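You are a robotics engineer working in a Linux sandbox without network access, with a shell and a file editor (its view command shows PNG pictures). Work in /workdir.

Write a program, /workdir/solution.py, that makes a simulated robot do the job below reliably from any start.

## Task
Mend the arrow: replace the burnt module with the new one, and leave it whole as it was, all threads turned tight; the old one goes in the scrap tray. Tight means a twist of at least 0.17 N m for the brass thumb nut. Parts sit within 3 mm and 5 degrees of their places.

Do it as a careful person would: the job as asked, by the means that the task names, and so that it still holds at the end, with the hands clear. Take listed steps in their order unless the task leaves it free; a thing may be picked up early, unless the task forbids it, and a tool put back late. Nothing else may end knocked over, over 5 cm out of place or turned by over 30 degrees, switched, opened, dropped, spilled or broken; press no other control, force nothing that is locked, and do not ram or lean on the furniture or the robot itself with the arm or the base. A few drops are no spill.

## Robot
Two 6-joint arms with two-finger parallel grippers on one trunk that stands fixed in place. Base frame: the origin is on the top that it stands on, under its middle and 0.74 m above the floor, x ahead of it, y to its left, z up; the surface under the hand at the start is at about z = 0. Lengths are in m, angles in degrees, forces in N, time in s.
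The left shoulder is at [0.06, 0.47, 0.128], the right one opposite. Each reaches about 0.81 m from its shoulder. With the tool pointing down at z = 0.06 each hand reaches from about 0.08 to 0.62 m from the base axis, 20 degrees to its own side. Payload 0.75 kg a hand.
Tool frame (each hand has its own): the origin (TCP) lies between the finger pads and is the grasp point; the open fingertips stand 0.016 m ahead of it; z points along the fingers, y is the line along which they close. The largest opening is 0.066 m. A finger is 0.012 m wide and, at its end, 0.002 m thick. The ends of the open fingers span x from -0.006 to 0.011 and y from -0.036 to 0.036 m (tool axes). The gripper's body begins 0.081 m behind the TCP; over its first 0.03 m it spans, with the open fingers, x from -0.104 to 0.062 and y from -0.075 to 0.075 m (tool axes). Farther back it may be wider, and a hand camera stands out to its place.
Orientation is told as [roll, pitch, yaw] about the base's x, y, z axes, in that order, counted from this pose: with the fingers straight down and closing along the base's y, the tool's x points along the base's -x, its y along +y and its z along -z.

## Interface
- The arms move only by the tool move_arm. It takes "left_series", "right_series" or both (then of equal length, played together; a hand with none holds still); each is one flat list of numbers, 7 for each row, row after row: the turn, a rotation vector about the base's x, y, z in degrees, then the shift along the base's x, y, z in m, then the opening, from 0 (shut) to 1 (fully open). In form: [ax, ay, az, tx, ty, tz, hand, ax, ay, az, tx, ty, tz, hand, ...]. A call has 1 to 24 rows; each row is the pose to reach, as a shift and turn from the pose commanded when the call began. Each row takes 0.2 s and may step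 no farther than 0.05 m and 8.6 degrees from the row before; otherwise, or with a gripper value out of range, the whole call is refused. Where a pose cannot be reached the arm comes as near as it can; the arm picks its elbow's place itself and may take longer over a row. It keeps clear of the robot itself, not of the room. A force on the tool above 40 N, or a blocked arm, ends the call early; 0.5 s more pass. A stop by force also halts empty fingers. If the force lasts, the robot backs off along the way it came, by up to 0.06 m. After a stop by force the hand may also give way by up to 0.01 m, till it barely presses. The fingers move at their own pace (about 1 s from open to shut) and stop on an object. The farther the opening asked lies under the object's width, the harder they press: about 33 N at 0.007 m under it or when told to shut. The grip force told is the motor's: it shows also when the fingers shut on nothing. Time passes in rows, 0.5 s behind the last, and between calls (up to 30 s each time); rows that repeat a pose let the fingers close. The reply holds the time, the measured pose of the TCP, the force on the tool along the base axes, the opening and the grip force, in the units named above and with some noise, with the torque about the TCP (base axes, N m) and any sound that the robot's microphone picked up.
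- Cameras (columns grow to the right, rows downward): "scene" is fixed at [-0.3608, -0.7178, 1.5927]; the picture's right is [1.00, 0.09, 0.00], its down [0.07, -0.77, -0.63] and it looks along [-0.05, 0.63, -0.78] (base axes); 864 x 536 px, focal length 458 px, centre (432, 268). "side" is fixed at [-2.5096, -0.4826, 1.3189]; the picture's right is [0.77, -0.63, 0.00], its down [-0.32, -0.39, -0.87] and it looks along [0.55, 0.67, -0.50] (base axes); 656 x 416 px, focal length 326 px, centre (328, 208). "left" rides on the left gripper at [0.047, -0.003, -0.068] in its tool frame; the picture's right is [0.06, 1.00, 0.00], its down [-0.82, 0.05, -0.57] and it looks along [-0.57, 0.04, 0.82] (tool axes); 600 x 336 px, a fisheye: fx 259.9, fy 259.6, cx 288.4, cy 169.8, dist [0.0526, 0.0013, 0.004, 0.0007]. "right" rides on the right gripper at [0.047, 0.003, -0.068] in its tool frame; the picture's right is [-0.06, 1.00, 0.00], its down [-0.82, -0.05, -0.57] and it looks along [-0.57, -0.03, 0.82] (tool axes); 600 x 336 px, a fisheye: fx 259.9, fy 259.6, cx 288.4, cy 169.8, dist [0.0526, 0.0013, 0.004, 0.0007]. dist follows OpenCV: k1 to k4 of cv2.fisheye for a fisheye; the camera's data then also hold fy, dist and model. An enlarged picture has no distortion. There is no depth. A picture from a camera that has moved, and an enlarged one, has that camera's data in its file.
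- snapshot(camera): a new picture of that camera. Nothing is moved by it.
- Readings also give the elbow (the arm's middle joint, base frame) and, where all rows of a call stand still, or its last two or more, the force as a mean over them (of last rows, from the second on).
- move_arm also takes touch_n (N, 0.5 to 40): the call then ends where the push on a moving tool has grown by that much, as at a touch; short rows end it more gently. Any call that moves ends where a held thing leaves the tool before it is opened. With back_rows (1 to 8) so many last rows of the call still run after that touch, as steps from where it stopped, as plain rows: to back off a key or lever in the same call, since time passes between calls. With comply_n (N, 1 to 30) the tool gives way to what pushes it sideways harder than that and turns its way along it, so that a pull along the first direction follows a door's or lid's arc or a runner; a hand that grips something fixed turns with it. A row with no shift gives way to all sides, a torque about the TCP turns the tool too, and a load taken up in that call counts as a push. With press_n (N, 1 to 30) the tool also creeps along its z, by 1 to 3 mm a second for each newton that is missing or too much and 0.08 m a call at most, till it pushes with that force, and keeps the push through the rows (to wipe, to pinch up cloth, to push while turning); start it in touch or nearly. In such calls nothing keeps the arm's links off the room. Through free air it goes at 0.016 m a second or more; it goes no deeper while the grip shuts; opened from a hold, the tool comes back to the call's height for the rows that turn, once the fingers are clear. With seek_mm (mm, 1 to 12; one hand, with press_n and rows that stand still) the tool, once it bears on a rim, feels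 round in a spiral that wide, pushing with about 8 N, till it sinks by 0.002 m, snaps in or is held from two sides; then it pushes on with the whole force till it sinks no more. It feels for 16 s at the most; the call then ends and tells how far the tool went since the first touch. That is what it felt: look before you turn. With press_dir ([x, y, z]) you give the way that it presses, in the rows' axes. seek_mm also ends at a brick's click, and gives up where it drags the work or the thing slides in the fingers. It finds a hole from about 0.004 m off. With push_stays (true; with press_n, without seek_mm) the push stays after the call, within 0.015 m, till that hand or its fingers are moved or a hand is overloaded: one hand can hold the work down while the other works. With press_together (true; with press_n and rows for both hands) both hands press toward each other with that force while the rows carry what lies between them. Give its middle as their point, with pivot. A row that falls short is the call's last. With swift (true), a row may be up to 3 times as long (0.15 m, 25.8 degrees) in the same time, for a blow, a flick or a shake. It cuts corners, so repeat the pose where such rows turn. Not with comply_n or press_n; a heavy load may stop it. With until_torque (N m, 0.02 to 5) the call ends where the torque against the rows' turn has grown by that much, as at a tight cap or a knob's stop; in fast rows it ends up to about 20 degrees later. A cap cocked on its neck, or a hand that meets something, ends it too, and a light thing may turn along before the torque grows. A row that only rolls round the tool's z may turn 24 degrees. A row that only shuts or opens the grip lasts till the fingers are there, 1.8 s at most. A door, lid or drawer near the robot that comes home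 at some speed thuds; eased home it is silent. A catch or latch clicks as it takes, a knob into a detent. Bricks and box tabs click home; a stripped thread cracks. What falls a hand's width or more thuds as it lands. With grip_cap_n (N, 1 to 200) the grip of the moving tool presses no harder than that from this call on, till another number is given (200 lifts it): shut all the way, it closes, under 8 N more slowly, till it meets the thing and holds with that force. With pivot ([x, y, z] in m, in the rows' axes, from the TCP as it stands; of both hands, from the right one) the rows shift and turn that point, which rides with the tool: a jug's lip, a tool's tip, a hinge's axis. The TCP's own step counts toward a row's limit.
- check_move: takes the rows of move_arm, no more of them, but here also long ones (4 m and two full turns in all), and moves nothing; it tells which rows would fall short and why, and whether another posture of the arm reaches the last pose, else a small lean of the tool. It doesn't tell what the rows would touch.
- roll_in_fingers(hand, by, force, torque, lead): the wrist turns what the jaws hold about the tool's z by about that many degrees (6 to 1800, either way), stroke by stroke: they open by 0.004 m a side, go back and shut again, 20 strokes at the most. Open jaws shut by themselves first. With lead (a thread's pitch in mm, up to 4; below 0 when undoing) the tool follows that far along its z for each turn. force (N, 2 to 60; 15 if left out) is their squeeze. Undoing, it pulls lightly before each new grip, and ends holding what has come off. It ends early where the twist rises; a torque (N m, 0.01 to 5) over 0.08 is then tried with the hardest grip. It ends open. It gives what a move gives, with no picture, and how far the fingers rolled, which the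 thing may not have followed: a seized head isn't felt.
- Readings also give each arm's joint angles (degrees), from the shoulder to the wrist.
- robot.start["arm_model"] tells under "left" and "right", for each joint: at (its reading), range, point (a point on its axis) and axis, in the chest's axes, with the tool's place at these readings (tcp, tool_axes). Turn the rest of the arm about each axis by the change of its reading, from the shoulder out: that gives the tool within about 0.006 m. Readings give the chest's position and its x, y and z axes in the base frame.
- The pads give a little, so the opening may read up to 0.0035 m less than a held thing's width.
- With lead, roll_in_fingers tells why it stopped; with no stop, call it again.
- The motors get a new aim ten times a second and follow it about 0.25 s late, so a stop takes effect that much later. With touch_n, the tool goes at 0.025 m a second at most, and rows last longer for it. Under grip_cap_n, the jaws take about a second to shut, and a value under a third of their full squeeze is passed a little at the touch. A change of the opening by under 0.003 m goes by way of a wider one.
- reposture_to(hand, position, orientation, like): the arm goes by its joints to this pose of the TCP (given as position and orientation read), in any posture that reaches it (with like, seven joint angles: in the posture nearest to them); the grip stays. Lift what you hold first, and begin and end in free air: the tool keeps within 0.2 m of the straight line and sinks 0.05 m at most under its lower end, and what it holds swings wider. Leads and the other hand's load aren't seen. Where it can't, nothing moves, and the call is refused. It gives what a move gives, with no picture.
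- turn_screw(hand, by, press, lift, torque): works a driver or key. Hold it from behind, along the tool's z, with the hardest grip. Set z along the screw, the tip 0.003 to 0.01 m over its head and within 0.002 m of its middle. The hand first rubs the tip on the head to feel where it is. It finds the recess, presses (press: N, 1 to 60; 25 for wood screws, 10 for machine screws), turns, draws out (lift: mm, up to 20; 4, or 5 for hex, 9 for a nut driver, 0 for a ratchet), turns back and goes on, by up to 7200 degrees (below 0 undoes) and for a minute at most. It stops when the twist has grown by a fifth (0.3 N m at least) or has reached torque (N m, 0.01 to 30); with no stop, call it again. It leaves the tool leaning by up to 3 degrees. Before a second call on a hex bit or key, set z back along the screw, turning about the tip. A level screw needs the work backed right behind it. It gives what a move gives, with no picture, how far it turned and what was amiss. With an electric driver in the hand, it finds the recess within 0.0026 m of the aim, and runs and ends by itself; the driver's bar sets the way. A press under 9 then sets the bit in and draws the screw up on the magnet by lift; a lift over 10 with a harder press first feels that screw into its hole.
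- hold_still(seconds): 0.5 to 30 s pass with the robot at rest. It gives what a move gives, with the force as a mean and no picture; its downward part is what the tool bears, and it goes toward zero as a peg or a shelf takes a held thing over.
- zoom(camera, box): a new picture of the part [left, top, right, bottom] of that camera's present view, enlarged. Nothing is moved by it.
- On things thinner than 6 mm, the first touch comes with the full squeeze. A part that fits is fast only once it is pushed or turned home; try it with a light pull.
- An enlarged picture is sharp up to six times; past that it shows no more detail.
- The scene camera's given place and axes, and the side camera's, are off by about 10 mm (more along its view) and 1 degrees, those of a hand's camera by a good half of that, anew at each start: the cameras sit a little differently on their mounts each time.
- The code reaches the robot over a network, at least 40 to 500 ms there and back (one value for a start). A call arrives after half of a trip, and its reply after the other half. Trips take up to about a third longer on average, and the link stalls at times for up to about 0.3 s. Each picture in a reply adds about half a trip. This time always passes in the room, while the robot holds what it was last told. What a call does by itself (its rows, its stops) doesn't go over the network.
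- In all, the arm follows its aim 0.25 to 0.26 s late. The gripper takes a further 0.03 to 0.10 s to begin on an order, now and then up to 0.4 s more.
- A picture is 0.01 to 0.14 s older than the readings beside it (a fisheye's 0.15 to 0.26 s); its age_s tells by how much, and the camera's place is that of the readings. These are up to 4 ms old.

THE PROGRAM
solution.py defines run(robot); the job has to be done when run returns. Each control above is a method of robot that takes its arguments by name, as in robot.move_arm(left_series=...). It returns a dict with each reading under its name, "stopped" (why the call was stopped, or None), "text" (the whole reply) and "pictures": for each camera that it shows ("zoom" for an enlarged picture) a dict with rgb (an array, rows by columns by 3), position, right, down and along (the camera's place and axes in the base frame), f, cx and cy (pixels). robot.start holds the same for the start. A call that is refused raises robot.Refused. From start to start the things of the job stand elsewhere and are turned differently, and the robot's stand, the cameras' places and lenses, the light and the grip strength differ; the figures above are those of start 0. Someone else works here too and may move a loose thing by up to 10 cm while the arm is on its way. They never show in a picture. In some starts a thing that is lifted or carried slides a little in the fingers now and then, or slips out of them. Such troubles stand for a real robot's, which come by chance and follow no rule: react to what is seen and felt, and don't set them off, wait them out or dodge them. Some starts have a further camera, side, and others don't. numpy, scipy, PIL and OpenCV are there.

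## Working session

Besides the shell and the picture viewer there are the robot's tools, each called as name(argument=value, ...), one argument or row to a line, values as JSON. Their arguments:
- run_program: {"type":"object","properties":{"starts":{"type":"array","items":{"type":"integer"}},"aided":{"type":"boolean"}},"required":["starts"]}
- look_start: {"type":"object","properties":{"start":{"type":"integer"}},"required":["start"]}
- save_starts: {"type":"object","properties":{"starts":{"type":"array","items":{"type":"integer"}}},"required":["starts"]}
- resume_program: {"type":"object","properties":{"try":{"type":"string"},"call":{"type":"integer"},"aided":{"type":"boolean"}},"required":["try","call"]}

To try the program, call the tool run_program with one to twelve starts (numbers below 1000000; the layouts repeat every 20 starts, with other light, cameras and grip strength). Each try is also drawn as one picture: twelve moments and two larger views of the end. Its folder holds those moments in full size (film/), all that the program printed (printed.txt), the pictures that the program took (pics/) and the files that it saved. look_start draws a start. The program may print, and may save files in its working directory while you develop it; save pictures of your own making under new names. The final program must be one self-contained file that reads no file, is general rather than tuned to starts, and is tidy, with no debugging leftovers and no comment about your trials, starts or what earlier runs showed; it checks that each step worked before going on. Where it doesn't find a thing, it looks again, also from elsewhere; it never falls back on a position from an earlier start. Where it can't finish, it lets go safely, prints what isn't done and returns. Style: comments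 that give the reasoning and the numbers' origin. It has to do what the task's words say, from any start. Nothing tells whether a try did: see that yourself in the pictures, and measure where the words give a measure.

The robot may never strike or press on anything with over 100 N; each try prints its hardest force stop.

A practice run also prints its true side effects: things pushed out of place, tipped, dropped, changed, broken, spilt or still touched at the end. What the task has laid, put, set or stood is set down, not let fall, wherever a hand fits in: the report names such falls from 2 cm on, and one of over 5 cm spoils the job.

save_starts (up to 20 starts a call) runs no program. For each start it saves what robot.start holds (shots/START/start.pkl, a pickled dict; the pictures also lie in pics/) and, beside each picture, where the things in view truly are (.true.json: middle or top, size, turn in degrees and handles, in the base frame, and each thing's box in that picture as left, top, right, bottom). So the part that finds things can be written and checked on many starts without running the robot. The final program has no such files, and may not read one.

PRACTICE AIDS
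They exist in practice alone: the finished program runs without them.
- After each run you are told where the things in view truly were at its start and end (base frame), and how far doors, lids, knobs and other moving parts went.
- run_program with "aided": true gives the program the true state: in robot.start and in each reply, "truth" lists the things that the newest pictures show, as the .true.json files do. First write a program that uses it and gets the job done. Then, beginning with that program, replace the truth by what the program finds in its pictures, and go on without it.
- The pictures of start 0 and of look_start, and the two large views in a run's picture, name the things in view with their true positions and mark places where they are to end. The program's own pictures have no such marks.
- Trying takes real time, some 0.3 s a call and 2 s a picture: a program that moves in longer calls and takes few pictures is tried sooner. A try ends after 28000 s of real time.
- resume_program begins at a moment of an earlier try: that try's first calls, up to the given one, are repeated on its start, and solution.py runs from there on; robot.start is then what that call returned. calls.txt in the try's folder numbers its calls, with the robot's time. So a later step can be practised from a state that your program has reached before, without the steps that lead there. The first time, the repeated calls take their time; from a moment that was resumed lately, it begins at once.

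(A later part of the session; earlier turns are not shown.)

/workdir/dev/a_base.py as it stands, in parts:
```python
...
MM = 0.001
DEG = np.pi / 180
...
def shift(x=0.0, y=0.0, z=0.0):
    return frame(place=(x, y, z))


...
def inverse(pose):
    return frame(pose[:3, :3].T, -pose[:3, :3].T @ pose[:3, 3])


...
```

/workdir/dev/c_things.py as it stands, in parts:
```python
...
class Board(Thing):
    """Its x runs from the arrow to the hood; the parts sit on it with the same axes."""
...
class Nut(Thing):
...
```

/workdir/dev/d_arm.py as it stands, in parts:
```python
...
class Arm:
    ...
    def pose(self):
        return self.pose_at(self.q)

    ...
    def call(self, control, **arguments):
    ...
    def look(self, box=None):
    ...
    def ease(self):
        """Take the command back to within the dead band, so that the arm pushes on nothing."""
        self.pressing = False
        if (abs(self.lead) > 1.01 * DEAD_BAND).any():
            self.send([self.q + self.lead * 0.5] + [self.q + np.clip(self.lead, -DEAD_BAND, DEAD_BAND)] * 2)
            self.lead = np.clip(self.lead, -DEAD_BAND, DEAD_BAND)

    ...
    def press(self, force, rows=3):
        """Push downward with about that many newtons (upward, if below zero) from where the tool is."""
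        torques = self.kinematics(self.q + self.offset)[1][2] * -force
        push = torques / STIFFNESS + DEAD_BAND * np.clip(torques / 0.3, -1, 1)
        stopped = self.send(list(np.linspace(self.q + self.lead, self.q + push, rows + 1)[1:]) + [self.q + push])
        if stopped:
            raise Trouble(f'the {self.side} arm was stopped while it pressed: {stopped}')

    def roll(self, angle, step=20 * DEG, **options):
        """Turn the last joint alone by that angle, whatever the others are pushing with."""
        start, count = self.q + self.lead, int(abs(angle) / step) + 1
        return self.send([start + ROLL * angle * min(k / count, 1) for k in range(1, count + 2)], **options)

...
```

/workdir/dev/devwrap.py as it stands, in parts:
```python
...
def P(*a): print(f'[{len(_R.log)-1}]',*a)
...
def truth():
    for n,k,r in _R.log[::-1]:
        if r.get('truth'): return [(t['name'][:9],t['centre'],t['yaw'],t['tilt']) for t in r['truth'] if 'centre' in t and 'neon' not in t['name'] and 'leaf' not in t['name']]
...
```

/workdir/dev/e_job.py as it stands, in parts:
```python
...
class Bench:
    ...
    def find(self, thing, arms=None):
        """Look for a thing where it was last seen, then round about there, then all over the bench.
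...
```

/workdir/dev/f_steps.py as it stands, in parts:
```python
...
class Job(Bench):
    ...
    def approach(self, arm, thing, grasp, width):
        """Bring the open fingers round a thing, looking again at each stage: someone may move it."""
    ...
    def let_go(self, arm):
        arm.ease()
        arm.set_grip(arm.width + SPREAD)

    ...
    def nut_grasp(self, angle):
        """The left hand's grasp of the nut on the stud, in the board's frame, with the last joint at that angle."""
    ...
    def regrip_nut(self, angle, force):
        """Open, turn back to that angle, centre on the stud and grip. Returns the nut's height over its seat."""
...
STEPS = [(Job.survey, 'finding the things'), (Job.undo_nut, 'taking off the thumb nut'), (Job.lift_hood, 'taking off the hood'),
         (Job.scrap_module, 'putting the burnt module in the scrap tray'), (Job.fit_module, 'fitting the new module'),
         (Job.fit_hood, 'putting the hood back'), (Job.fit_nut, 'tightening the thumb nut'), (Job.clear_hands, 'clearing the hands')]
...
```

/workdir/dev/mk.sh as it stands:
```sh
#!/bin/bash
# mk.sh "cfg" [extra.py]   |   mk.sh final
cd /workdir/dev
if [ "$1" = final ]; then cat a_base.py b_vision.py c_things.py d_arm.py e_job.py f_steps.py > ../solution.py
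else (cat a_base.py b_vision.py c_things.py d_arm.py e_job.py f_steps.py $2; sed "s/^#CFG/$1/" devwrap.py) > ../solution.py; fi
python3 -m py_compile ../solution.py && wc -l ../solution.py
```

```bash
cd /workdir/runs; grep "\] J6\|GRIP\|nut height" 029_start16/printed.txt | cut -c1-130; grep "fit#" 029_start16/printed.txt | cut -c1-120 | head -40
```

```text
[28] GRIP thumb nut left 0.0238 (240.9,79.9,61.2,y-67.3,t0.5) 
[28]   nut height -0.50 board (229.3,158.3,0.6,y-63.4,t0.0) 
[30] J6 0.1 cmd 0.19 T -0.06 F [ 1.5 -0.3 -0.9] z 61.3 board -63.44 [-63.0, -63.0]
[33] J6 0.2 cmd 1.19 T -0.12 F [ 2.3 -5.8  0.7] z 61.1 board -63.42 [-63.0, -63.0]
[36] J6 1.3 cmd 2.19 T -0.19 F [ 3.  -5.2 -0.8] z 61.2 board -63.32 [-63.0, -62.0]
[39] J6 2.3 cmd 3.19 T -0.17 F [1.  0.4 0.4] z 61.8 board -63.45 [-63.0, -61.0]
[42] J6 3.8 cmd 4.19 T -0.12 F [ 2.4 -5.7 -0.8] z 61.6 board -63.27 [-63.0, -60.0]
[45] J6 4.4 cmd 5.19 T -0.16 F [-0.5  1.5 -0.8] z 62.0 board -63.40 [-63.0, -59.0]
[48] J6 5.7 cmd 6.19 T -0.21 F [ 3.3 -5.3  0.6] z 61.9 board -63.28 [-63.0, -58.0]
[51] J6 6.3 cmd 7.19 T -0.17 F [0.6 1.7 0.2] z 62.3 board -63.53 [-63.0, -57.0]
[54] J6 7.7 cmd 8.19 T -0.17 F [ 2.5 -2.2  0.1] z 62.3 board -63.20 [-63.0, -56.0]
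[57] J6 8.3 cmd 9.19 T -0.15 F [0.8 0.7 0.3] z 62.7 board -63.27 [-63.0, -55.0]
[60] J6 9.5 cmd 10.19 T -0.16 F [ 1.4 -1.7  0. ] z 62.7 board -63.28 [-63.0, -54.0]
[63] J6 10.6 cmd 11.19 T -0.14 F [0.  1.1 0.2] z 62.9 board -63.34 [-63.0, -53.0]
[66] J6 11.7 cmd 12.19 T -0.11 F [ 0.8 -0.8 -0.5] z 62.9 board -63.10 [-63.0, -52.0]
[69] J6 12.3 cmd 13.19 T -0.12 F [ 1.   1.2 -0.6] z 63.0 board -63.21 [-63.0, -52.0]
[72] J6 13.9 cmd 14.19 T -0.07 F [ 1.2  1.  -0.7] z 63.1 board -63.04 [-63.0, -50.0]
[75] J6 14.5 cmd 15.19 T -0.13 F [-1.4  4.5 -5.7] z 63.3 board -63.00 [-63.0, -49.0]
[78] J6 15.8 cmd 16.19 T -0.09 F [ 1.7 -2.3 -3.7] z 63.1 board -62.98 [-63.0, -48.0]
[81] J6 16.9 cmd 17.19 T -0.02 F [ 0.4  1.9 -6.5] z 63.2 board -63.02 [-63.0, -47.0]
[84] J6 17.4 cmd 18.19 T -0.16 F [ 0.9  0.7 -4.6] z 63.4 board -63.08 [-63.0, -46.0]
[87] J6 18.9 cmd 19.19 T -0.09 F [ 0.2  0.5 -4.4] z 63.4 board -63.02 [-63.0, -45.0]
[90] J6 19.5 cmd 20.19 T -0.13 F [ 0.   1.2 -3.3] z 63.5 board -63.15 [-63.0, -44.0]
[93] J6 20.6 cmd 21.19 T -0.14 F [-0.3 -0.1 -3.7] z 63.6 board -63.17 [-63.0, -43.0]
[96] J6 21.8 cmd 22.19 T -0.05 F [ 0.3  0.2 -3.5] z 63.6 board -62.93 [-63.0, -42.0]
[99] J6 22.3 cmd 23.19 T -0.13 F [ 1.9  0.1 -2.9] z 63.6 board -63.10 [-63.0, -41.0]
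[102] J6 24.1 cmd 24.19 T -0.05 F [-0.2  1.1 -3.9] z 63.7 board -62.97 [-63.0, -40.0]
[105] J6 23.2 cmd 23.19 T 0.06 F [-1.2  0.8 -4.7] z 64.0 board -63.30 [-63.0, -41.0]
[108] J6 22.6 cmd 22.19 T 0.18 F [-1.6  4.5 -4.6] z 64.2 board -63.38 [-63.0, -41.0]
[111] J6 21.7 cmd 21.19 T 0.08 F [ 2.4 -2.  -3.5] z 63.8 board -63.15 [-63.0, -42.0]
[114] J6 20.7 cmd 20.19 T 0.13 F [-0.7  1.2 -5.2] z 64.0 board -63.25 [-63.0, -43.0]
[117] J6 19.3 cmd 19.19 T 0.10 F [-0.2  0.2 -3.2] z 64.1 board -63.55 [-64.0, -44.0]
[120] J6 18.7 cmd 18.19 T 0.13 F [-0.3  0.8 -5.4] z 64.3 board -63.61 [-64.0, -45.0]
[123] J6 17.4 cmd 17.19 T 0.12 F [ 1.8 -3.2 -3.1] z 63.7 board -63.36 [-63.0, -46.0]
[126] J6 16.8 cmd 16.19 T 0.09 F [ 0.5 -3.  -4.7] z 63.8 board -63.38 [-63.0, -47.0]
[129] J6 15.5 cmd 15.19 T 0.10 F [-1.3  1.4 -5.2] z 64.0 board -63.38 [-63.0, -48.0]
[132] J6 14.8 cmd 14.19 T 0.14 F [-0.8  0.6 -5.8] z 64.3 board -63.58 [-63.0, -48.0]
[135] J6 13.6 cmd 13.19 T 0.16 F [-1.3  0.5 -4.7] z 64.4 board -63.71 [-63.0, -50.0]
[138] J6 12.3 cmd 12.19 T 0.15 F [-0.8  0.3 -4.8] z 64.5 board -63.75 [-63.0, -51.0]
[141] J6 11.8 cmd 11.19 T 0.16 F [-1.1  1.4 -4.6] z 64.5 board -63.78 [-63.0, -51.0]
[144] J6 10.8 cmd 10.19 T 0.15 F [-2.4  4.5 -4.5] z 64.4 board -63.78 [-63.0, -52.0]
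[147] J6 9.1 cmd 9.19 T 0.13 F [-2.2  3.2 -3.2] z 64.6 board -64.02 [-64.0, -54.0]
[150] J6 8.5 cmd 8.19 T 0.18 F [-2.1  3.  -3.9] z 64.6 board -63.91 [-64.0, -54.0]
[153] J6 7.5 cmd 7.19 T 0.16 F [-2.1  1.2 -4.3] z 64.7 board -63.97 [-64.0, -55.0]
[156] J6 6.3 cmd 6.19 T 0.20 F [ 0.1  1.3 -4.4] z 64.7 board -64.04 [-64.0, -57.0]
[159] J6 5.8 cmd 5.19 T 0.19 F [-0.7  1.1 -3.1] z 64.7 board -64.02 [-64.0, -57.0]
[162] J6 4.6 cmd 4.19 T 0.15 F [-1.4  0.6 -4. ] z 64.8 board -64.13 [-64.0, -58.0]
[165] J6 3.5 cmd 3.19 T 0.15 F [-0.8 -0.2 -2.7] z 64.7 board -64.11 [-64.0, -59.0]
[168] J6 2.7 cmd 2.19 T 0.16 F [ 0.5 -3.8 -3.1] z 64.5 board -64.01 [-64.0, -60.0]
[171] J6 1.6 cmd 1.19 T 0.18 F [ 1.2 -2.8 -3.5] z 64.4 board -63.97 [-64.0, -61.0]
[174] J6 0.6 cmd 0.19 T 0.18 F [-0.7  1.3 -4.8] z 64.4 board -63.94 [-64.0, -62.0]
[177] J6 -0.6 cmd -0.81 T 0.16 F [-1.   1.7 -4.1] z 64.5 board -63.94 [-64.0, -63.0]
[180] J6 -1.2 cmd -1.81 T 0.20 F [ 0.3  0.2 -4. ] z 64.4 board -63.94 [-64.0, -64.0]
[183] J6 -2.3 cmd -2.81 T 0.23 F [-1.8  0.5 -3.6] z 64.4 board -63.94 [-64.0, -64.0]
[186] J6 -3.5 cmd -3.81 T 0.18 F [-0.9  0.9 -3.6] z 64.5 board -63.94 [-64.0, -64.0]
[189] J6 -4.3 cmd -4.81 T 0.21 F [ 0.2  0.8 -4.2] z 64.5 board -63.94 [-64.0, -65.0]
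[192] J6 -5.5 cmd -5.81 T 0.14 F [-1.6  1.2 -3.8] z 64.5 board -63.94 [-64.0, -65.0]
[195] J6 -6.2 cmd -6.81 T 0.21 F [-0.3  0.2 -4.1] z 64.5 board -63.94 [-64.0, -65.0]
[198] J6 -7.3 cmd -7.81 T 0.19 F [-0.4  0.5 -3.5] z 64.6 board -63.94 [-64.0, -65.0]
[201] J6 -8.4 cmd -8.81 T 0.16 F [-0.8  1.  -4.9] z 64.6 board -63.94 [-64.0, -65.0]
[204] J6 -9.5 cmd -9.81 T 0.14 F [ 1.7 -4.1 -4. ] z 64.6 board -63.94 [-64.0, -65.0]
[207] J6 -10.1 cmd -10.81 T 0.18 F [-0.5  1.3 -3.8] z 64.7 board -63.94 [-64.0, -65.0]
[210] J6 -11.2 cmd -11.81 T 0.21 F [-0.1  0.1 -4. ] z 64.7 board -63.94 [-64.0, -66.0]
[213] J6 -12.2 cmd -12.81 T 0.19 F [-0.6  0.4 -3.3] z 64.6 board -63.94 [-64.0, -66.0]
[216] J6 -13.6 cmd -13.81 T 0.21 F [-0.6 -1.  -3.4] z 64.3 board -63.94 [-64.0, -67.0]
[219] J6 -14.5 cmd -14.81 T 0.23 F [-0.2 -0.5 -4.2] z 64.3 board -63.94 [-64.0, -67.0]
[222] J6 -15.6 cmd -15.81 T 0.21 F [-1.6 -0.3 -3.3] z 64.3 board -63.94 [-64.0, -68.0]
[225] J6 -16.6 cmd -16.81 T 0.23 F [-0.7 -0.6 -4.3] z 64.4 board -63.94 [-64.0, -69.0]
[228] J6 -17.7 cmd -17.81 T 0.24 F [-1.6 -0.7 -3. ] z 64.3 board -63.94 [-64.0, -70.0]
[231] J6 -18.5 cmd -18.81 T 0.24 F [-0.7 -1.3 -3.9] z 64.2 board -63.94 [-65.0, -70.0]
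[234] J6 -19.8 cmd -19.81 T 0.26 F [-1.1  0.5 -3.5] z 64.2 board -63.94 [-65.0, -71.0]
[237] J6 -20.5 cmd -20.81 T 0.27 F [-1.2  0.3 -4.3] z 63.7 board -63.94 [-65.0, -72.0]
[240] J6 -20.5 cmd -19.81 T -0.01 F [-0.2 -1.3 -2.8] z 63.7 board -63.94 [-65.0, -72.0]
[243] J6 -19.3 cmd -18.81 T -0.11 F [ 2.3 -5.7 -3.1] z 63.6 board -63.55 [-64.0, -71.0]
[246] J6 -18.5 cmd -17.81 T -0.27 F [ 2.4 -4.4 -4. ] z 63.5 board -63.55 [-64.0, -71.0]
[249] J6 -17.6 cmd -16.81 T -0.20 F [ 0.1 -0.4 -4.3] z 63.7 board -63.55 [-64.0, -70.0]
[252] J6 -16.8 cmd -15.81 T -0.23 F [ 1.6  0.8 -4.5] z 63.8 board -63.55 [-64.0, -69.0]
[255] J6 -15.5 cmd -14.81 T -0.20 F [ 1.3  0.3 -2.6] z 63.7 board -63.55 [-64.0, -68.0]
[258] J6 -14.5 cmd -13.81 T -0.23 F [ 1.7 -0.7 -3.4] z 63.7 board -63.55 [-64.0, -67.0]
[261] J6 -13.6 cmd -12.81 T -0.20 F [ 2.6 -4.2 -2.8] z 63.6 board -63.55 [-64.0, -66.0]
[264] J6 -12.6 cmd -11.81 T -0.20 F [-1.   1.8 -5.6] z 64.0 board -63.55 [-64.0, -66.0]
[267] J6 -11.2 cmd -10.81 T -0.10 F [-0.7  4.2 -5. ] z 64.2 board -63.55 [-63.0, -64.0]
[270] J6 -10.8 cmd -9.81 T -0.17 F [-0.6  4.  -3.7] z 64.2 board -63.55 [-63.0, -64.0]
[273] J6 -9.7 cmd -8.81 T -0.17 F [-0.4  3.3 -3.7] z 64.2 board -63.55 [-63.0, -63.0]
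[276] J6 -8.9 cmd -7.81 T -0.15 F [-0.9  3.  -3.8] z 64.3 board -63.55 [-63.0, -62.0]
[279] J6 -8.0 cmd -6.81 T -0.19 F [ 0.5 -0.9 -3.9] z 64.3 board -63.55 [-63.0, -61.0]
[282] J6 -6.4 cmd -5.81 T -0.10 F [ 1.   0.7 -3.1] z 64.2 board -63.55 [-63.0, -59.0]
[285] J6 -5.6 cmd -4.81 T -0.19 F [ 1.4 -0.2 -3.4] z 64.2 board -63.55 [-63.0, -59.0]
[288] J6 -4.1 cmd -3.81 T -0.09 F [-1.4  3.7 -4.2] z 64.2 board -63.55 [-63.0, -57.0]
[291] J6 -3.5 cmd -2.81 T -0.15 F [ 1.3  0.6 -4.2] z 64.3 board -63.55 [-63.0, -57.0]
[294] J6 -2.5 cmd -1.81 T -0.19 F [ 0.2 -0.4 -2.3] z 64.3 board -63.55 [-63.0, -56.0]
[297] J6 -1.0 cmd -0.81 T -0.08 F [ 0.4  1.4 -3.2] z 64.3 board -63.29 [-63.0, -54.0]
[300] J6 -0.4 cmd 0.19 T -0.17 F [ 0.8  0.2 -3.9] z 64.2 board -63.28 [-63.0, -53.0]
[303] J6 0.5 cmd 1.19 T -0.18 F [ 0.7 -0.9 -4.1] z 64.2 board -63.38 [-63.0, -53.0]
[306] J6 1.6 cmd 2.19 T -0.12 F [ 0.1  0.2 -3.5] z 64.2 board -63.38 [-63.0, -51.0]
[309] J6 2.7 cmd 3.19 T -0.15 F [ 0.5  0.5 -3.9] z 64.2 board -63.38 [-63.0, -50.0]
[3]   fit#0 sign 0.96/177 (229.0,158.6,0.1,y-63.3,t0.2) d=[-0.22  0.6   0.13 -0.06  0.15 -0.21] 
[5]   fit#1 sign 1.00/66 (229.3,158.5,0.5,y-63.2,t0.2) d=[ 0.22 -0.04  0.46 -0.11 -0.14  0.06] 
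[7]   fit#2 sign 1.00/49 (229.7,158.3,0.6,y-63.3,t0.0) d=[ 0.44 -0.21  0.57 -0.04 -0.01 -0.03] 
[14]   fit#3 sign 1.00/29 (229.7,158.5,0.3,y-63.4,t0.0) d=[ 0.04  0.2   0.34 -0.   -0.03 -0.13] 
[18]   fit#4 sign 1.00/28 (229.3,158.3,0.6,y-63.4,t0.0) d=[-0.45 -0.21  0.58 -0.01 -0.03  0.03] 
[18]   fit#5 thumb nut 0.91/74 (240.5,80.0,40.1,y-63.4,t0.1) d=[-0.05 -0.12 -0.5  -0.   -0.08 -0.  ] 
[30]   fit#6 sign 1.00/27 (229.8,158.3,0.6,y-63.4,t0.1) d=[ 0.48  0.01  0.61 -0.   -0.05 -0.08] 
[33]   fit#7 sign 1.00/27 (229.8,158.2,0.4,y-63.4,t0.0) d=[ 0.05 -0.16  0.42 -0.02 -0.03  0.03] 
[36]   fit#8 sign 1.00/28 (229.8,158.0,0.5,y-63.3,t0.0) d=[ 0.02 -0.19  0.54 -0.01 -0.04  0.1 ] 
[39]   fit#9 sign 1.00/28 (229.7,157.5,1.0,y-63.4,t0.1) d=[-0.13 -0.46  0.96 -0.03 -0.07 -0.13] 
[42]   fit#10 sign 1.00/29 (230.1,157.4,0.8,y-63.3,t0.1) d=[ 0.42 -0.13  0.77 -0.03 -0.08  0.18] 
[45]   fit#11 sign 1.00/29 (230.1,156.9,1.0,y-63.4,t0.1) d=[-0.05 -0.49  1.03 -0.05 -0.09 -0.13] 
[48]   fit#12 sign 1.00/30 (230.3,156.7,1.0,y-63.3,t0.1) d=[ 0.26 -0.29  0.97 -0.04 -0.09  0.12] 
[51]   fit#13 sign 1.00/30 (230.1,156.0,1.1,y-63.5,t0.1) d=[-0.24 -0.63  1.12 -0.05 -0.09 -0.25] 
[54]   fit#14 sign 0.97/31 (230.4,155.7,1.0,y-63.2,t0.1) d=[ 0.33 -0.32  1.03 -0.06 -0.11  0.34] 
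[57]   fit#15 sign 0.97/31 (230.4,155.2,1.3,y-63.3,t0.1) d=[ 0.06 -0.54  1.29 -0.06 -0.12 -0.08] 
[60]   fit#16 sign 0.97/33 (230.7,154.7,1.3,y-63.3,t0.1) d=[ 0.27 -0.43  1.27 -0.06 -0.13 -0.01] 
[63]   fit#17 sign 0.97/33 (230.6,154.1,1.3,y-63.3,t0.1) d=[-0.06 -0.63  1.29 -0.06 -0.12 -0.06] 
[66]   fit#18 sign 0.97/34 (231.0,153.7,1.4,y-63.1,t0.2) d=[ 0.42 -0.39  1.37 -0.06 -0.14  0.24] 
[69]   fit#19 sign 0.94/34 (231.2,153.2,1.5,y-63.2,t0.2) d=[ 0.22 -0.54  1.51 -0.05 -0.14 -0.11] 
[72]   fit#20 sign 0.84/31 (231.6,152.7,1.6,y-63.0,t0.2) d=[ 0.45 -0.47  1.58 -0.07 -0.17  0.17] 
[75]   fit#21 sign 0.82/32 (231.5,151.9,1.7,y-63.0,t0.1) d=[-0.17 -0.8   1.72 -0.07 -0.12  0.04] 
[78]   fit#22 sign 0.74/29 (231.6,151.4,1.6,y-63.0,t0.2) d=[ 0.2  -0.6   1.6  -0.08 -0.13  0.02] 
[78]   fit#23 sign 0.74/29 (231.6,151.4,1.6,y-63.0,t0.2) d=[ 0.14 -0.51  1.6  -0.07 -0.13  0.03] 
[81]   fit#24 sign 0.76/32 (231.9,150.8,1.6,y-63.0,t0.2) d=[ 0.32 -0.61  1.63 -0.11 -0.12 -0.03] 
[84]   fit#25 sign 0.77/33 (232.0,150.0,1.7,y-63.1,t0.2) d=[ 0.11 -0.78  1.72 -0.14 -0.11 -0.06] 
[87]   fit#26 sign 0.76/35 (232.8,149.6,1.7,y-63.0,t0.2) d=[ 0.76 -0.42  1.73 -0.12 -0.14  0.06] 
[90]   fit#27 sign 0.77/36 (232.9,148.8,1.7,y-63.1,t0.2) d=[ 0.08 -0.8   1.71 -0.14 -0.11 -0.12] 
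[93]   fit#28 sign 0.80/40 (233.1,148.0,1.8,y-63.2,t0.2) d=[ 0.24 -0.78  1.83 -0.17 -0.1  -0.02] 
[96]   fit#29 sign 0.79/41 (233.7,147.5,1.9,y-62.9,t0.2) d=[ 0.63 -0.57  1.89 -0.15 -0.14  0.24] 
[99]   fit#30 sign 0.79/41 (233.9,146.7,1.9,y-63.1,t0.2) d=[ 0.2  -0.84  1.87 -0.19 -0.09 -0.17] 
[102]   fit#31 sign 0.80/44 (234.4,146.0,2.0,y-63.0,t0.2) d=[ 0.51 -0.69  2.03 -0.16 -0.15  0.13] 
[105]   fit#32 sign 0.78/43 (234.1,144.9,2.2,y-63.3,t0.2) d=[-0.23 -1.14  2.18 -0.19 -0.07 -0.33] 
[108]   fit#33 sign 0.76/42 (234.6,144.2,2.2,y-63.4,t0.2) d=[ 0.46 -0.72  2.24 -0.14 -0.12 -0.08] 
[111]   fit#34 sign 0.74/40 (235.2,143.6,2.0,y-63.1,t0.2) d=[ 0.56 -0.61  2.03 -0.13 -0.14  0.23] 
[111]   fit#35 sign 0.74/40 (235.1,143.7,2.1,y-63.1,t0.2) d=[ 0.47 -0.48  2.06 -0.14 -0.14  0.27] 
[114]   fit#36 sign 0.74/39 (235.5,142.9,2.1,y-63.2,t0.2) d=[ 0.34 -0.73  2.14 -0.1  -0.15 -0.1 ] 
[114]   fit#37 sign 0.72/38 (235.4,143.0,2.1,y-63.3,t0.2) d=[ 0.26 -0.56  2.12 -0.09 -0.16 -0.12] 
[117]   fit#38 sign 0.75/40 (235.3,141.8,2.2,y-63.6,t0.2) d=[-0.16 -1.05  2.2  -0.13 -0.11 -0.31] 
[120]   fit#39 sign 0.67/35 (235.6,141.2,2.2,y-63.6,t0.1) d=[ 0.35 -0.64  2.19 -0.06 -0.11 -0.06] 
```

```bash
cd /workdir/dev; cat > x9.py <<'EOF'

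def undo_nut(self):
    arm=self.left
    def show():
        r=arm.call('hold_still',seconds=1.0); t=arm.torque; f=arm.force
        v=arm.look()
        P(f'J6 {arm.q[5]/DEG:.1f} cmd {arm.command[5]/DEG:.2f} T {t} F {f} z {arm.pose[2,3]*1000:.1f} op {arm.opening}',[t[2] for t in truth() if 'brass' in t[0] or 'arrow' in t[0]])
    self.find(self.nut,[arm])
    self.approach(arm,self.nut,inverse(Board.NUT)@self.nut_grasp(0),Nut.size[0])
    self.regrip_nut(0,200); show()
    arm.press(5); show()
    for k in range(40):
        arm.roll(-1.5*DEG); show()
        if arm.torque[2]>0.55: break
    self.regrip_nut(0,200); show()
    arm.press(5); show()
    for k in range(40): arm.roll(1.5*DEG); show()
    self.let_go(arm)
    r=arm.call('roll_in_fingers',hand='left',by=120,force=30,torque=0.25,lead=1); P(r['text']); show()
Job.undo_nut=undo_nut; STEPS[1]=(undo_nut,'x')
EOF
./mk.sh "RESUME=('021_start16',0);UNTIL=1" x9.py
```

```text
1771 ../solution.py
```

resume_program(
  try="021_start16",
  call=51,
  aided=true,
)

```text
start 16: the program ran to its end; ended at 472 s after 278 calls; force stops 0; side effects: none; picture: runs/030_start16/film.png
truly, at the start (base frame, m): arrow sign board middle [0.227, 0.157, 0.024], turned -63.0 degrees; grey hood middle [0.261, 0.09, 0.026], turned -63.0 degrees; new module middle [0.163, -0.119, 0.01], turned 80.0 degrees; brass thumb nut middle [0.239, 0.079, 0.047], turned -63.0 degrees; scrap tray top [0.276, -0.152, 0.004], turned 82.0 degrees; scrap tray middle [0.276, -0.152, 0.012], turned 82.0 degrees; arrow sign leaflet middle [0.571, -0.008, 0.133], turned -90.0 degrees; yellow neon reel middle [0.545, 0.405, 0.018], turned -138.0 degrees; blue neon vee middle [0.294, -0.315, 0.008], turned -86.0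 degrees; orange neon curl middle [0.391, -0.34, 0.008], turned -98.0 degrees; long blue neon stroke middle [0.195, -0.315, 0.008], turned -93.0 degrees
truly, at the end (base frame, m): arrow sign board middle [0.227, 0.156, 0.024], turned -64.0 degrees; grey hood middle [0.26, 0.089, 0.026], turned -64.0 degrees; new module middle [0.163, -0.119, 0.01], turned 80.0 degrees; brass thumb nut middle [0.238, 0.078, 0.047], turned -77.0 degrees; scrap tray top [0.276, -0.152, 0.004], turned 82.0 degrees; marked clear plate middle [0.27, -0.53, 0.005], turned -90.0 degrees; scrap tray middle [0.276, -0.152, 0.012], turned 82.0 degrees; blue neon vee middle [0.294, -0.315, 0.008], turned -86.0 degrees; long blue neon stroke middle [0.195, -0.315, 0.008], turned -93.0 degrees; orange neon curl middle [0.391, -0.34, 0.008], turned -98.0 degrees; arrow sign leaflet middle [0.571, -0.008, 0.133], turned -90.0 degrees; gel glue bottle middle [0.385, -0.725, 0.061], turned -90.0 degrees; cocktail sign leaflet middle [0.569, -0.53, 0.133], turned -90.0 degrees; yellow neon reel middle [0.545, 0.405, 0.018], turned -138.0 degrees
3 1.8 7.7] z 60.2 op 0.0234 [-64.0, -61.0]
[259]   roll 2 -> (240.0,79.8,60.2,y-13.6,t0.0) J6 53.8 lead 7.90 F [0.8 0.5 8. ] T [ 0.03  0.14 -0.22] op 0.0234 
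[261] J6 53.9 cmd 54.11 T [ 0.03  0.04 -0.16] F [0.6 1.2 7.7] z 60.2 op 0.0234 [-64.0, -60.0]
[262]   roll 2 -> (240.0,79.8,60.2,y-12.6,t0.1) J6 54.7 lead 8.52 F [1.1 0.  9.2] T [ 0.17 -0.18 -0.25] op 0.0234 
[264] J6 54.9 cmd 55.61 T [ 0.21 -0.07 -0.23] F [ 1.6 -0.1  8.3] z 60.2 op 0.0234 [-64.0, -59.0]
[265]   roll 2 -> (240.0,79.9,60.2,y-10.4,t0.2) J6 56.9 lead 8.05 F [0.3 0.9 8.7] T [-0.08  0.07 -0.17] op 0.0234 
[267] J6 57.0 cmd 57.11 T [ 0.02  0.07 -0.1 ] F [0.1 0.2 7.4] z 60.2 op 0.0234 [-64.0, -56.0]
[268]   roll 2 -> (240.0,79.9,60.2,y-9.0,t0.2) J6 58.3 lead 8.20 F [-1.6  4.4  7.3] T [-0.14  0.04 -0.14] op 0.0234 
[270] J6 58.4 cmd 58.61 T [-0.16 -0.01 -0.12] F [-1.1  4.5  7.7] z 60.2 op 0.0234 [-64.0, -55.0]
[271]   roll 2 -> (240.0,79.9,60.2,y-7.5,t0.1) J6 59.8 lead 8.30 F [1.  1.3 8.5] T [-0.15  0.09 -0.18] op 0.0234 
[273] J6 59.9 cmd 60.11 T [-0.03  0.04 -0.07] F [1.  0.7 8.2] z 60.2 op 0.0234 [-64.0, -53.0]
[276]   STOP the twist at the wrist rose to the torque asked for
[276] clock: 470.0
left_position: [0.2345, 0.0808, 0.0596]
left_orientation: [-2.4, 0.6, -67.4]
left_wrist_force: [2.1, -2.2, -0.1]
left_mean force: [1.47, -2.64, 0.42]
left_wrist_torque: [0.08, 0.12, -0.06]
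left_opening: 0.0376
left_finger_force: 0.2
left_joint angles: [64.7, 20.0, 0.0, 95.7, 2.6, 65.1, -3.8]
left_elbow: [0.128, 0.3261, 0.3891]
right_position: [0.2554, -0.4346, 0.2238]
right_orientation: [6.4, 2.2, -2.7]
right_wrist_force: [-0.3, -0.5, 0.2]
right_mean force: [0.05, -0.39, 0.08]
right_wrist_torque: [-0.02, 0.0, 0.0]
right_opening: 0.066
right_finger_force: 0.1
right_joint angles: [3.6, -29.8, 0.0, 118.9, 6.6, 92.4, 6.5]
right_elbow: [-0.0372, -0.4758, 0.418]
chest position: [0.0001, -0.0, 0.1279]
chest axes: [[1.0, 0.0, 0.0], [0.0, 1.0, 0.0], [0.0, 0.0, 1.0]]
fingers rolled: 18.0
strokes: 2
stopped: the twist at the wrist rose to the torque asked for
[278] J6 -3.8 cmd 52.00 T [ 0.06  0.08 -0.06] F [ 0.6 -2.  -0.2] z 59.4 op 0.0376 [-64.0, -77.0]
[278] CHECKPOINT 1 undo_nut [('arrow sig', [0.227, 0.156, 0.024], -64.0, 0), ('grey hood', [0.26, 0.089, 0.026], -64.0, 0), ('new modul', [0.163, -0.119, 0.01], 80.0, 0), ('brass thu', [0.238, 0.078, 0.047], -77.0, 0), ('marked cl', [0.27, -0.53, 0.005], -90.0, 0), ('scrap tra', [0.276, -0.152, 0.012], 82.0, 0), ('gel glue ', [0.385, -0.725, 0.061], -90.0, 0)]
```

```bash
cd /workdir/runs; grep -v "fit#\|settle\|  roll" 030_start16/printed.txt | cut -c1-330
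```

```text
[0] ===== undo_nut
[1] travel right (260.0,-446.5,220.0,y0.0,t0.0) miss [ 3.49 -0.94  0.9   0.06  0.37 -0.25] q [  4. -30. 119.   7.  92.   7.] sag [ 0.37  0.17  1.08 -0.13 -2.08  0.65] 
[2] travel left (240.9,79.8,110.0,y0.2,t0.0) miss [-3.31  2.45 -8.64  1.29  0.4   0.01] q [65. 17. 91.  2. 73. 68.] sag [-0.15 -0.8   0.47  0.14 -1.29 -0.03] 
[3] FOUND thumb nut (240.7,80.7,40.1,y-63.3,t0.1) back 0.360 
[4] travel left (240.7,80.7,90.2,y-67.2,t0.1) miss [ 0.21 -0.1   0.64 -0.29  0.1   0.25] q [64. 18. 93.  3. 69.  0.] sag [-0.03 -0.65  0.37 -0.08 -1.12 -0.07] 
[11]   off_seat thumb nut [-0.04 -0.09 -0.47  0.08 -0.1  -0.  ] 
[14] GRIP thumb nut left 0.0238 (240.6,80.6,60.5,y-67.2,t0.3) 
[14]   nut height -0.47 board (229.4,158.3,0.4,y-63.4,t0.0) 
[16] J6 0.5 cmd 0.63 T [-0.09  0.15 -0.05] F [ 1.7 -1.3 -0.1] z 60.6 op 0.0238 [-63.0, -63.0]
[17]   press left 5 -> (240.6,80.6,60.3,y-67.3,t0.3) F [-0.7  0.8  9.3] other [-1.6  0.5 -1. ] 
[19] J6 0.4 cmd 0.46 T [ 0.13  0.   -0.01] F [-0.9 -0.2 10. ] z 60.3 op 0.0238 [-63.0, -63.0]
[22] J6 -0.9 cmd -1.04 T [ 0.06 -0.06  0.13] F [-0.7  0.8  9.6] z 60.2 op 0.0238 [-63.0, -64.0]
[25] J6 -2.2 cmd -2.54 T [ 0.16 -0.04  0.13] F [ 0.4 -2.9 10.1] z 60.1 op 0.0238 [-63.0, -64.0]
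[28] J6 -4.0 cmd -4.04 T [ 0.17 -0.03  0.12] F [ 1.  -2.7  9.1] z 60.0 op 0.0238 [-63.0, -64.0]
[31] J6 -5.4 cmd -5.54 T [-0.14 -0.1   0.11] F [-2.1  2.5  7.5] z 59.9 op 0.0238 [-63.0, -64.0]
[34] J6 -7.0 cmd -7.04 T [0.17 0.01 0.03] F [ 1.  -2.9  9.4] z 59.7 op 0.0238 [-63.0, -64.0]
[37] J6 -8.5 cmd -8.54 T [ 0.1   0.09 -0.03] F [ 0.9 -2.7  9.6] z 59.6 op 0.0234 [-63.0, -64.0]
[40] J6 -9.8 cmd -10.04 T [0.21 0.   0.12] F [ 0.6 -2.8 10.6] z 59.5 op 0.0234 [-63.0, -64.0]
[43] J6 -11.4 cmd -11.54 T [ 0.22 -0.03  0.14] F [ 0.  -3.6  9.1] z 59.4 op 0.0234 [-63.0, -65.0]
[46] J6 -12.6 cmd -13.04 T [ 0.14 -0.04  0.14] F [ 0.7 -3.9 10.6] z 59.4 op 0.0234 [-63.0, -65.0]
[49] J6 -14.3 cmd -14.54 T [-0.04 -0.15  0.15] F [-0.6  0.7  8.1] z 59.4 op 0.0234 [-63.0, -67.0]
[52] J6 -15.7 cmd -16.04 T [-0.06 -0.12  0.18] F [-1.   1.6  7.8] z 59.4 op 0.0234 [-63.0, -68.0]
[55] J6 -17.2 cmd -17.54 T [ 0.02 -0.09  0.17] F [-1.5  1.   8. ] z 59.3 op 0.0234 [-63.0, -69.0]
[58] J6 -18.8 cmd -19.04 T [ 0.01 -0.11  0.2 ] F [-1.4  1.3  9.5] z 59.3 op 0.0234 [-63.0, -70.0]
[61] J6 -20.4 cmd -20.54 T [0.16 0.   0.18] F [ 1.1 -2.8  9. ] z 59.2 op 0.0234 [-63.0, -71.0]
[64] J6 -22.0 cmd -22.04 T [0.25 0.11 0.24] F [ 0.7 -2.6  9.8] z 59.2 op 0.0234 [-63.0, -72.0]
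[67] J6 -23.0 cmd -23.54 T [0.17 0.09 0.25] F [ 0.4 -2.1  8.2] z 59.2 op 0.0234 [-63.0, -72.0]
[70] J6 -24.4 cmd -25.04 T [0.14 0.05 0.23] F [ 0.2 -1.4  8.2] z 59.2 op 0.0234 [-63.0, -73.0]
[73] J6 -25.6 cmd -26.54 T [0.04 0.21 0.35] F [ 0.  -1.7  7.6] z 58.9 op 0.0238 [-63.0, -74.0]
[76] J6 -27.6 cmd -28.04 T [ 0.09 -0.03  0.3 ] F [ 0.9 -2.2  8.1] z 58.9 op 0.0238 [-63.0, -75.0]
[79] J6 -29.0 cmd -29.54 T [0.17 0.03 0.25] F [ 0.7 -2.2  7.6] z 58.9 op 0.0238 [-63.0, -76.0]
[82] J6 -30.4 cmd -31.04 T [ 0.   -0.07  0.28] F [-1.9  1.5  7.4] z 58.8 op 0.0238 [-63.0, -76.0]
[85] J6 -32.0 cmd -32.54 T [-0.12  0.14  0.34] F [-2.1  2.4  7.1] z 59.0 op 0.0238 [-63.0, -77.0]
[88] J6 -33.5 cmd -34.04 T [-0.01 -0.09  0.35] F [-2.3  1.   8.1] z 59.0 op 0.0238 [-63.0, -77.0]
[91] J6 -35.0 cmd -35.54 T [-0.04  0.    0.24] F [-0.9  1.9  7.3] z 59.0 op 0.0238 [-63.0, -77.0]
[94] J6 -36.8 cmd -37.04 T [-0.11 -0.13  0.3 ] F [-2.   4.7  6.8] z 58.8 op 0.0238 [-63.0, -78.0]
[97] J6 -38.2 cmd -38.54 T [-0.12 -0.11  0.24] F [-2.9  4.9  6.5] z 58.8 op 0.0238 [-63.0, -78.0]
[100] J6 -39.5 cmd -40.04 T [-0.07 -0.06  0.27] F [-2.3  4.5  6.6] z 58.8 op 0.0238 [-63.0, -78.0]
[103] J6 -41.4 cmd -41.54 T [ 0.17 -0.08  0.22] F [ 0.6  0.3 11.2] z 58.8 op 0.0238 [-63.0, -79.0]
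[106] J6 -43.0 cmd -43.04 T [0.2  0.04 0.12] F [ 0.  -0.8 10.2] z 58.8 op 0.0238 [-63.0, -79.0]
[109] J6 -44.3 cmd -44.54 T [0.16 0.08 0.16] F [ 0.6 -0.1 10.2] z 58.8 op 0.0238 [-63.0, -79.0]
[112] J6 -45.5 cmd -46.04 T [0.13 0.11 0.16] F [ 0.8 -0.2 10.6] z 58.8 op 0.0234 [-63.0, -79.0]
[115] J6 -47.0 cmd -47.54 T [0.08 0.08 0.19] F [-1.3  2.2  9.5] z 58.8 op 0.0234 [-63.0, -79.0]
[118] J6 -48.3 cmd -49.04 T [0.07 0.03 0.23] F [-0.3  4.1  8.9] z 58.8 op 0.0234 [-63.0, -79.0]
[121] J6 -50.3 cmd -50.54 T [0.04 0.02 0.03] F [-0.1  3.1 10.1] z 58.9 op 0.0231 [-63.0, -79.0]
[124] J6 -51.4 cmd -52.04 T [0.03 0.04 0.26] F [-1.4  3.3  9.5] z 58.9 op 0.0231 [-63.0, -79.0]
[127] J6 -53.3 cmd -53.54 T [ 0.16 -0.14  0.2 ] F [-0.1  3.3 10.1] z 58.9 op 0.0234 [-63.0, -79.0]
[130] J6 -54.2 cmd -55.04 T [-0.02 -0.1   0.29] F [-1.3  4.7  8.8] z 58.9 op 0.0234 [-64.0, -79.0]
[133] J6 -55.5 cmd -56.54 T [-0.01  0.03  0.31] F [-0.3  5.1  9.9] z 58.7 op 0.0234 [-64.0, -80.0]
[136] J6 -57.0 cmd -58.04 T [-0.01  0.04  0.23] F [0.  4.2 8.9] z 58.7 op 0.0234 [-64.0, -80.0]
[139] J6 -58.8 cmd -59.54 T [-0.06 -0.23  0.16] F [-0.3  3.8  7.6] z 58.7 op 0.0234 [-64.0, -80.0]
[144]   off_seat thumb nut [ 0.04 -0.09 -0.03  0.07 -0.07  0.  ] 
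[148] GRIP thumb nut left 0.0234 (240.3,79.0,62.7,y-67.4,t0.1) 
[148]   nut height -0.50 board (229.6,158.2,0.5,y-63.6,t0.0) 
[150] J6 -0.1 cmd 0.16 T [ 0.12 -0.08  0.07] F [ 0.8 -3.3 -0.7] z 62.7 op 0.0234 [-64.0, -80.0]
[151]   press left 5 -> (240.2,78.9,62.5,y-67.4,t0.2) F [ 0.7  1.5 13.5] other [0.  0.1 0.5] 
[153] J6 -0.1 cmd 0.11 T [ 0.18  0.07 -0.07] F [ 1.1  1.4 12.5] z 62.5 op 0.0234 [-64.0, -80.0]
[156] J6 1.2 cmd 1.61 T [ 0.2   0.08 -0.16] F [ 1.2  0.2 10.2] z 62.4 op 0.0234 [-64.0, -80.0]
[159] J6 2.6 cmd 3.11 T [-0.08 -0.06 -0.19] F [-1.7  6.1  9.6] z 62.3 op 0.0234 [-64.0, -80.0]
[162] J6 3.6 cmd 4.61 T [ 0.33 -0.12 -0.29] F [ 1.4 -0.1 12.3] z 62.2 op 0.0234 [-64.0, -80.0]
[165] J6 5.3 cmd 6.11 T [ 0.16  0.11 -0.26] F [ 1.7  0.4 11.5] z 62.1 op 0.0234 [-64.0, -79.0]
[168] J6 6.5 cmd 7.61 T [ 0.29 -0.1  -0.37] F [ 1.4 -2.  12.2] z 62.0 op 0.0238 [-64.0, -79.0]
[171] J6 8.4 cmd 9.11 T [-0.11  0.01 -0.3 ] F [0.  3.2 8.3] z 61.9 op 0.0238 [-64.0, -78.0]
[174] J6 9.6 cmd 10.61 T [-0.08 -0.21 -0.39] F [0.  3.6 7.2] z 61.8 op 0.0238 [-64.0, -78.0]
[177] J6 11.3 cmd 12.11 T [-0.19  0.03 -0.29] F [0.2 2.7 6.6] z 61.8 op 0.0238 [-64.0, -77.0]
[180] J6 12.4 cmd 13.61 T [ 0.29 -0.08 -0.34] F [ 2.7 -2.8 11.7] z 61.7 op 0.0238 [-64.0, -77.0]
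[183] J6 14.4 cmd 15.11 T [-0.16  0.03 -0.23] F [-0.3  3.8  8.9] z 61.4 op 0.0238 [-64.0, -76.0]
[186] J6 15.4 cmd 16.61 T [ 0.06 -0.28 -0.29] F [0.3 2.3 9.2] z 61.4 op 0.0238 [-64.0, -76.0]
[189] J6 17.6 cmd 18.11 T [-0.24  0.   -0.25] F [-0.6  2.1  7.8] z 61.3 op 0.0241 [-64.0, -75.0]
[192] J6 18.9 cmd 19.61 T [ 0.27 -0.14 -0.21] F [ 1.4 -3.6 11. ] z 61.2 op 0.0241 [-64.0, -75.0]
[195] J6 20.7 cmd 21.11 T [-0.2  -0.02 -0.22] F [0.7 2.7 6.4] z 61.1 op 0.0241 [-64.0, -75.0]
[198] J6 21.5 cmd 22.61 T [ 0.26 -0.07 -0.28] F [ 2.6 -3.  10.3] z 61.0 op 0.0241 [-64.0, -75.0]
[201] J6 23.4 cmd 24.11 T [ 0.3  -0.14 -0.3 ] F [ 1.6 -3.3 11.3] z 60.9 op 0.0241 [-64.0, -74.0]
[204] J6 25.3 cmd 25.61 T [-0.18  0.02 -0.2 ] F [-0.6  3.5  6.8] z 60.9 op 0.0241 [-64.0, -74.0]
[207] J6 26.7 cmd 27.11 T [ 0.14  0.2  -0.19] F [ 2.5 -2.7 11. ] z 60.7 op 0.0241 [-64.0, -74.0]
[210] J6 27.6 cmd 28.61 T [-0.01 -0.29 -0.21] F [0.  2.5 7.8] z 60.7 op 0.0238 [-64.0, -74.0]
[213] J6 29.5 cmd 30.11 T [ 0.09  0.11 -0.15] F [ 1.5  0.9 10.1] z 60.6 op 0.0238 [-64.0, -73.0]
[216] J6 31.3 cmd 31.61 T [-0.27  0.   -0.16] F [-0.2  3.9  6.3] z 60.6 op 0.0238 [-64.0, -73.0]
[219] J6 32.1 cmd 33.11 T [ 0.25 -0.11 -0.18] F [ 2.3 -2.9  9.1] z 60.5 op 0.0238 [-64.0, -73.0]
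[222] J6 34.4 cmd 34.61 T [ 0.12  0.07 -0.09] F [ 2.8 -2.4  9.3] z 60.3 op 0.0238 [-64.0, -73.0]
[225] J6 36.0 cmd 36.11 T [-0.11 -0.1  -0.08] F [-0.8  2.1  5.3] z 60.3 op 0.0238 [-64.0, -73.0]
[228] J6 37.3 cmd 37.61 T [-0.07  0.03 -0.12] F [0.1 1.9 8.2] z 60.3 op 0.0234 [-64.0, -73.0]
[231] J6 38.7 cmd 39.11 T [-0.08  0.09 -0.15] F [1.1 0.6 8.6] z 60.3 op 0.0234 [-64.0, -73.0]
[234] J6 40.0 cmd 40.61 T [-0.14  0.16 -0.21] F [1.4 1.7 7.6] z 60.2 op 0.0234 [-64.0, -72.0]
[237] J6 41.4 cmd 42.11 T [-0.05  0.15 -0.2 ] F [0.9 1.2 8.8] z 60.2 op 0.0234 [-64.0, -72.0]
[240] J6 43.2 cmd 43.61 T [ 0.    0.07 -0.21] F [0.6 0.5 8.1] z 60.2 op 0.0234 [-64.0, -70.0]
[243] J6 44.0 cmd 45.11 T [ 0.04 -0.09 -0.26] F [1.6 0.9 8.3] z 60.2 op 0.0234 [-64.0, -69.0]
[246] J6 46.2 cmd 46.61 T [-0.02  0.09 -0.19] F [0.2 0.7 7.8] z 60.2 op 0.0234 [-64.0, -67.0]
[249] J6 47.2 cmd 48.11 T [ 0.13 -0.12 -0.26] F [1.5 1.5 9.2] z 60.2 op 0.0234 [-64.0, -66.0]
[252] J6 49.2 cmd 49.61 T [ 0.06  0.08 -0.16] F [0.6 0.9 8.1] z 60.2 op 0.0234 [-64.0, -64.0]
[255] J6 50.4 cmd 51.11 T [ 0.06  0.06 -0.14] F [ 0.4 -0.2  8.2] z 60.2 op 0.0234 [-64.0, -63.0]
[258] J6 52.1 cmd 52.61 T [ 0.    0.05 -0.11] F [1.3 1.8 7.7] z 60.2 op 0.0234 [-64.0, -61.0]
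[261] J6 53.9 cmd 54.11 T [ 0.03  0.04 -0.16] F [0.6 1.2 7.7] z 60.2 op 0.0234 [-64.0, -60.0]
[264] J6 54.9 cmd 55.61 T [ 0.21 -0.07 -0.23] F [ 1.6 -0.1  8.3] z 60.2 op 0.0234 [-64.0, -59.0]
[267] J6 57.0 cmd 57.11 T [ 0.02  0.07 -0.1 ] F [0.1 0.2 7.4] z 60.2 op 0.0234 [-64.0, -56.0]
[270] J6 58.4 cmd 58.61 T [-0.16 -0.01 -0.12] F [-1.1  4.5  7.7] z 60.2 op 0.0234 [-64.0, -55.0]
[273] J6 59.9 cmd 60.11 T [-0.03  0.04 -0.07] F [1.  0.7 8.2] z 60.2 op 0.0234 [-64.0, -53.0]
[276]   STOP the twist at the wrist rose to the torque asked for
[276] clock: 470.0
left_position: [0.2345, 0.0808, 0.0596]
left_orientation: [-2.4, 0.6, -67.4]
left_wrist_force: [2.1, -2.2, -0.1]
left_mean force: [1.47, -2.64, 0.42]
left_wrist_torque: [0.08, 0.12, -0.06]
left_opening: 0.0376
left_finger_force: 0.2
left_joint angles: [64.7, 20.0, 0.0, 95.7, 2.6, 65.1, -3.8]
left_elbow: [0.128, 0.3261, 0.3891]
right_position: [0.2554, -0.4346, 0.2238]
right_orientation: [6.4, 2.2, -2.7]
right_wrist_force: [-0.3, -0.5, 0.2]
right_mean force: [0.05, -0.39, 0.08]
right_wrist_torque: [-0.02, 0.0, 0.0]
right_opening: 0.066
right_finger_force: 0.1
right_joint angles: [3.6, -29.8, 0.0, 118.9, 6.6, 92.4, 6.5]
right_elbow: [-0.0372, -0.4758, 0.418]
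chest position: [0.0001, -0.0, 0.1279]
chest axes: [[1.0, 0.0, 0.0], [0.0, 1.0, 0.0], [0.0, 0.0, 1.0]]
fingers rolled: 18.0
strokes: 2
stopped: the twist at the wrist rose to the torque asked for
[278] J6 -3.8 cmd 52.00 T [ 0.06  0.08 -0.06] F [ 0.6 -2.  -0.2] z 59.4 op 0.0376 [-64.0, -77.0]
[278] CHECKPOINT 1 undo_nut [('arrow sig', [0.227, 0.156, 0.024], -64.0, 0), ('grey hood', [0.26, 0.089, 0.026], -64.0, 0), ('new modul', [0.163, -0.119, 0.01], 80.0, 0), ('brass thu', [0.238, 0.078, 0.047], -77.0, 0), ('marked cl', [0.27, -0.53, 0.005], -90.0, 0), ('scrap tra', [0.276, -0.152, 0.012], 82.0, 0), ('gel glue ', [0
```

```bash
cd /workdir/dev; cat > x9.py <<'EOF'

def undo_nut(self):
    arm=self.left
    def show(m=''):
        t=arm.torque; f=arm.force
        v=arm.look()
        P(f'{m} J6 {arm.q[5]/DEG:.1f} T {t} F {f} z {arm.pose[2,3]*1000:.1f} op {arm.opening}',[(t[1],t[2]) for t in truth() if 'brass' in t[0] or 'arrow' in t[0]])
    self.find(self.nut,[arm])
    self.approach(arm,self.nut,inverse(Board.NUT)@self.nut_grasp(0),Nut.size[0])
    base=Job.nut_grasp
    for h,step,press in ((21,4,0),(19,4,0),(19,12,0),(19,4,4),(21,12,4),(18.5,2,0)):
        Job.nut_grasp=lambda s,a: shift(z=(h-21)*MM)@base(s,a)
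        P('VARIANT',h,step,press)
        for rep in range(2):
            self.regrip_nut(40*DEG,200)
            if press: arm.press(press)
            for k in range(3):
                arm.roll(-20*DEG,step*DEG); show()
        self.regrip_nut(0,200)
        for k in range(12):
            arm.roll(8*DEG,4*DEG); show('undo')
            if [t[2] for t in truth() if 'brass' in t[0]][0]>-55: break
    self.let_go(arm)
    arm.roll(-arm.q[5]); arm.ease(); Job.nut_grasp=base
    for k in range(6): arm.roll(-10*DEG,4*DEG); show('free')
    for k in range(6): arm.roll(10*DEG,4*DEG); show('free')
    r=arm.call('roll_in_fingers',hand='left',by=120,force=60,torque=0.4,lead=1); P(r['text'][-150:]); show()
Job.undo_nut=undo_nut; STEPS[1]=(undo_nut,'x')
EOF
./mk.sh "RESUME=('021_start16',0);UNTIL=1" x9.py
```

```text
1779 ../solution.py
```

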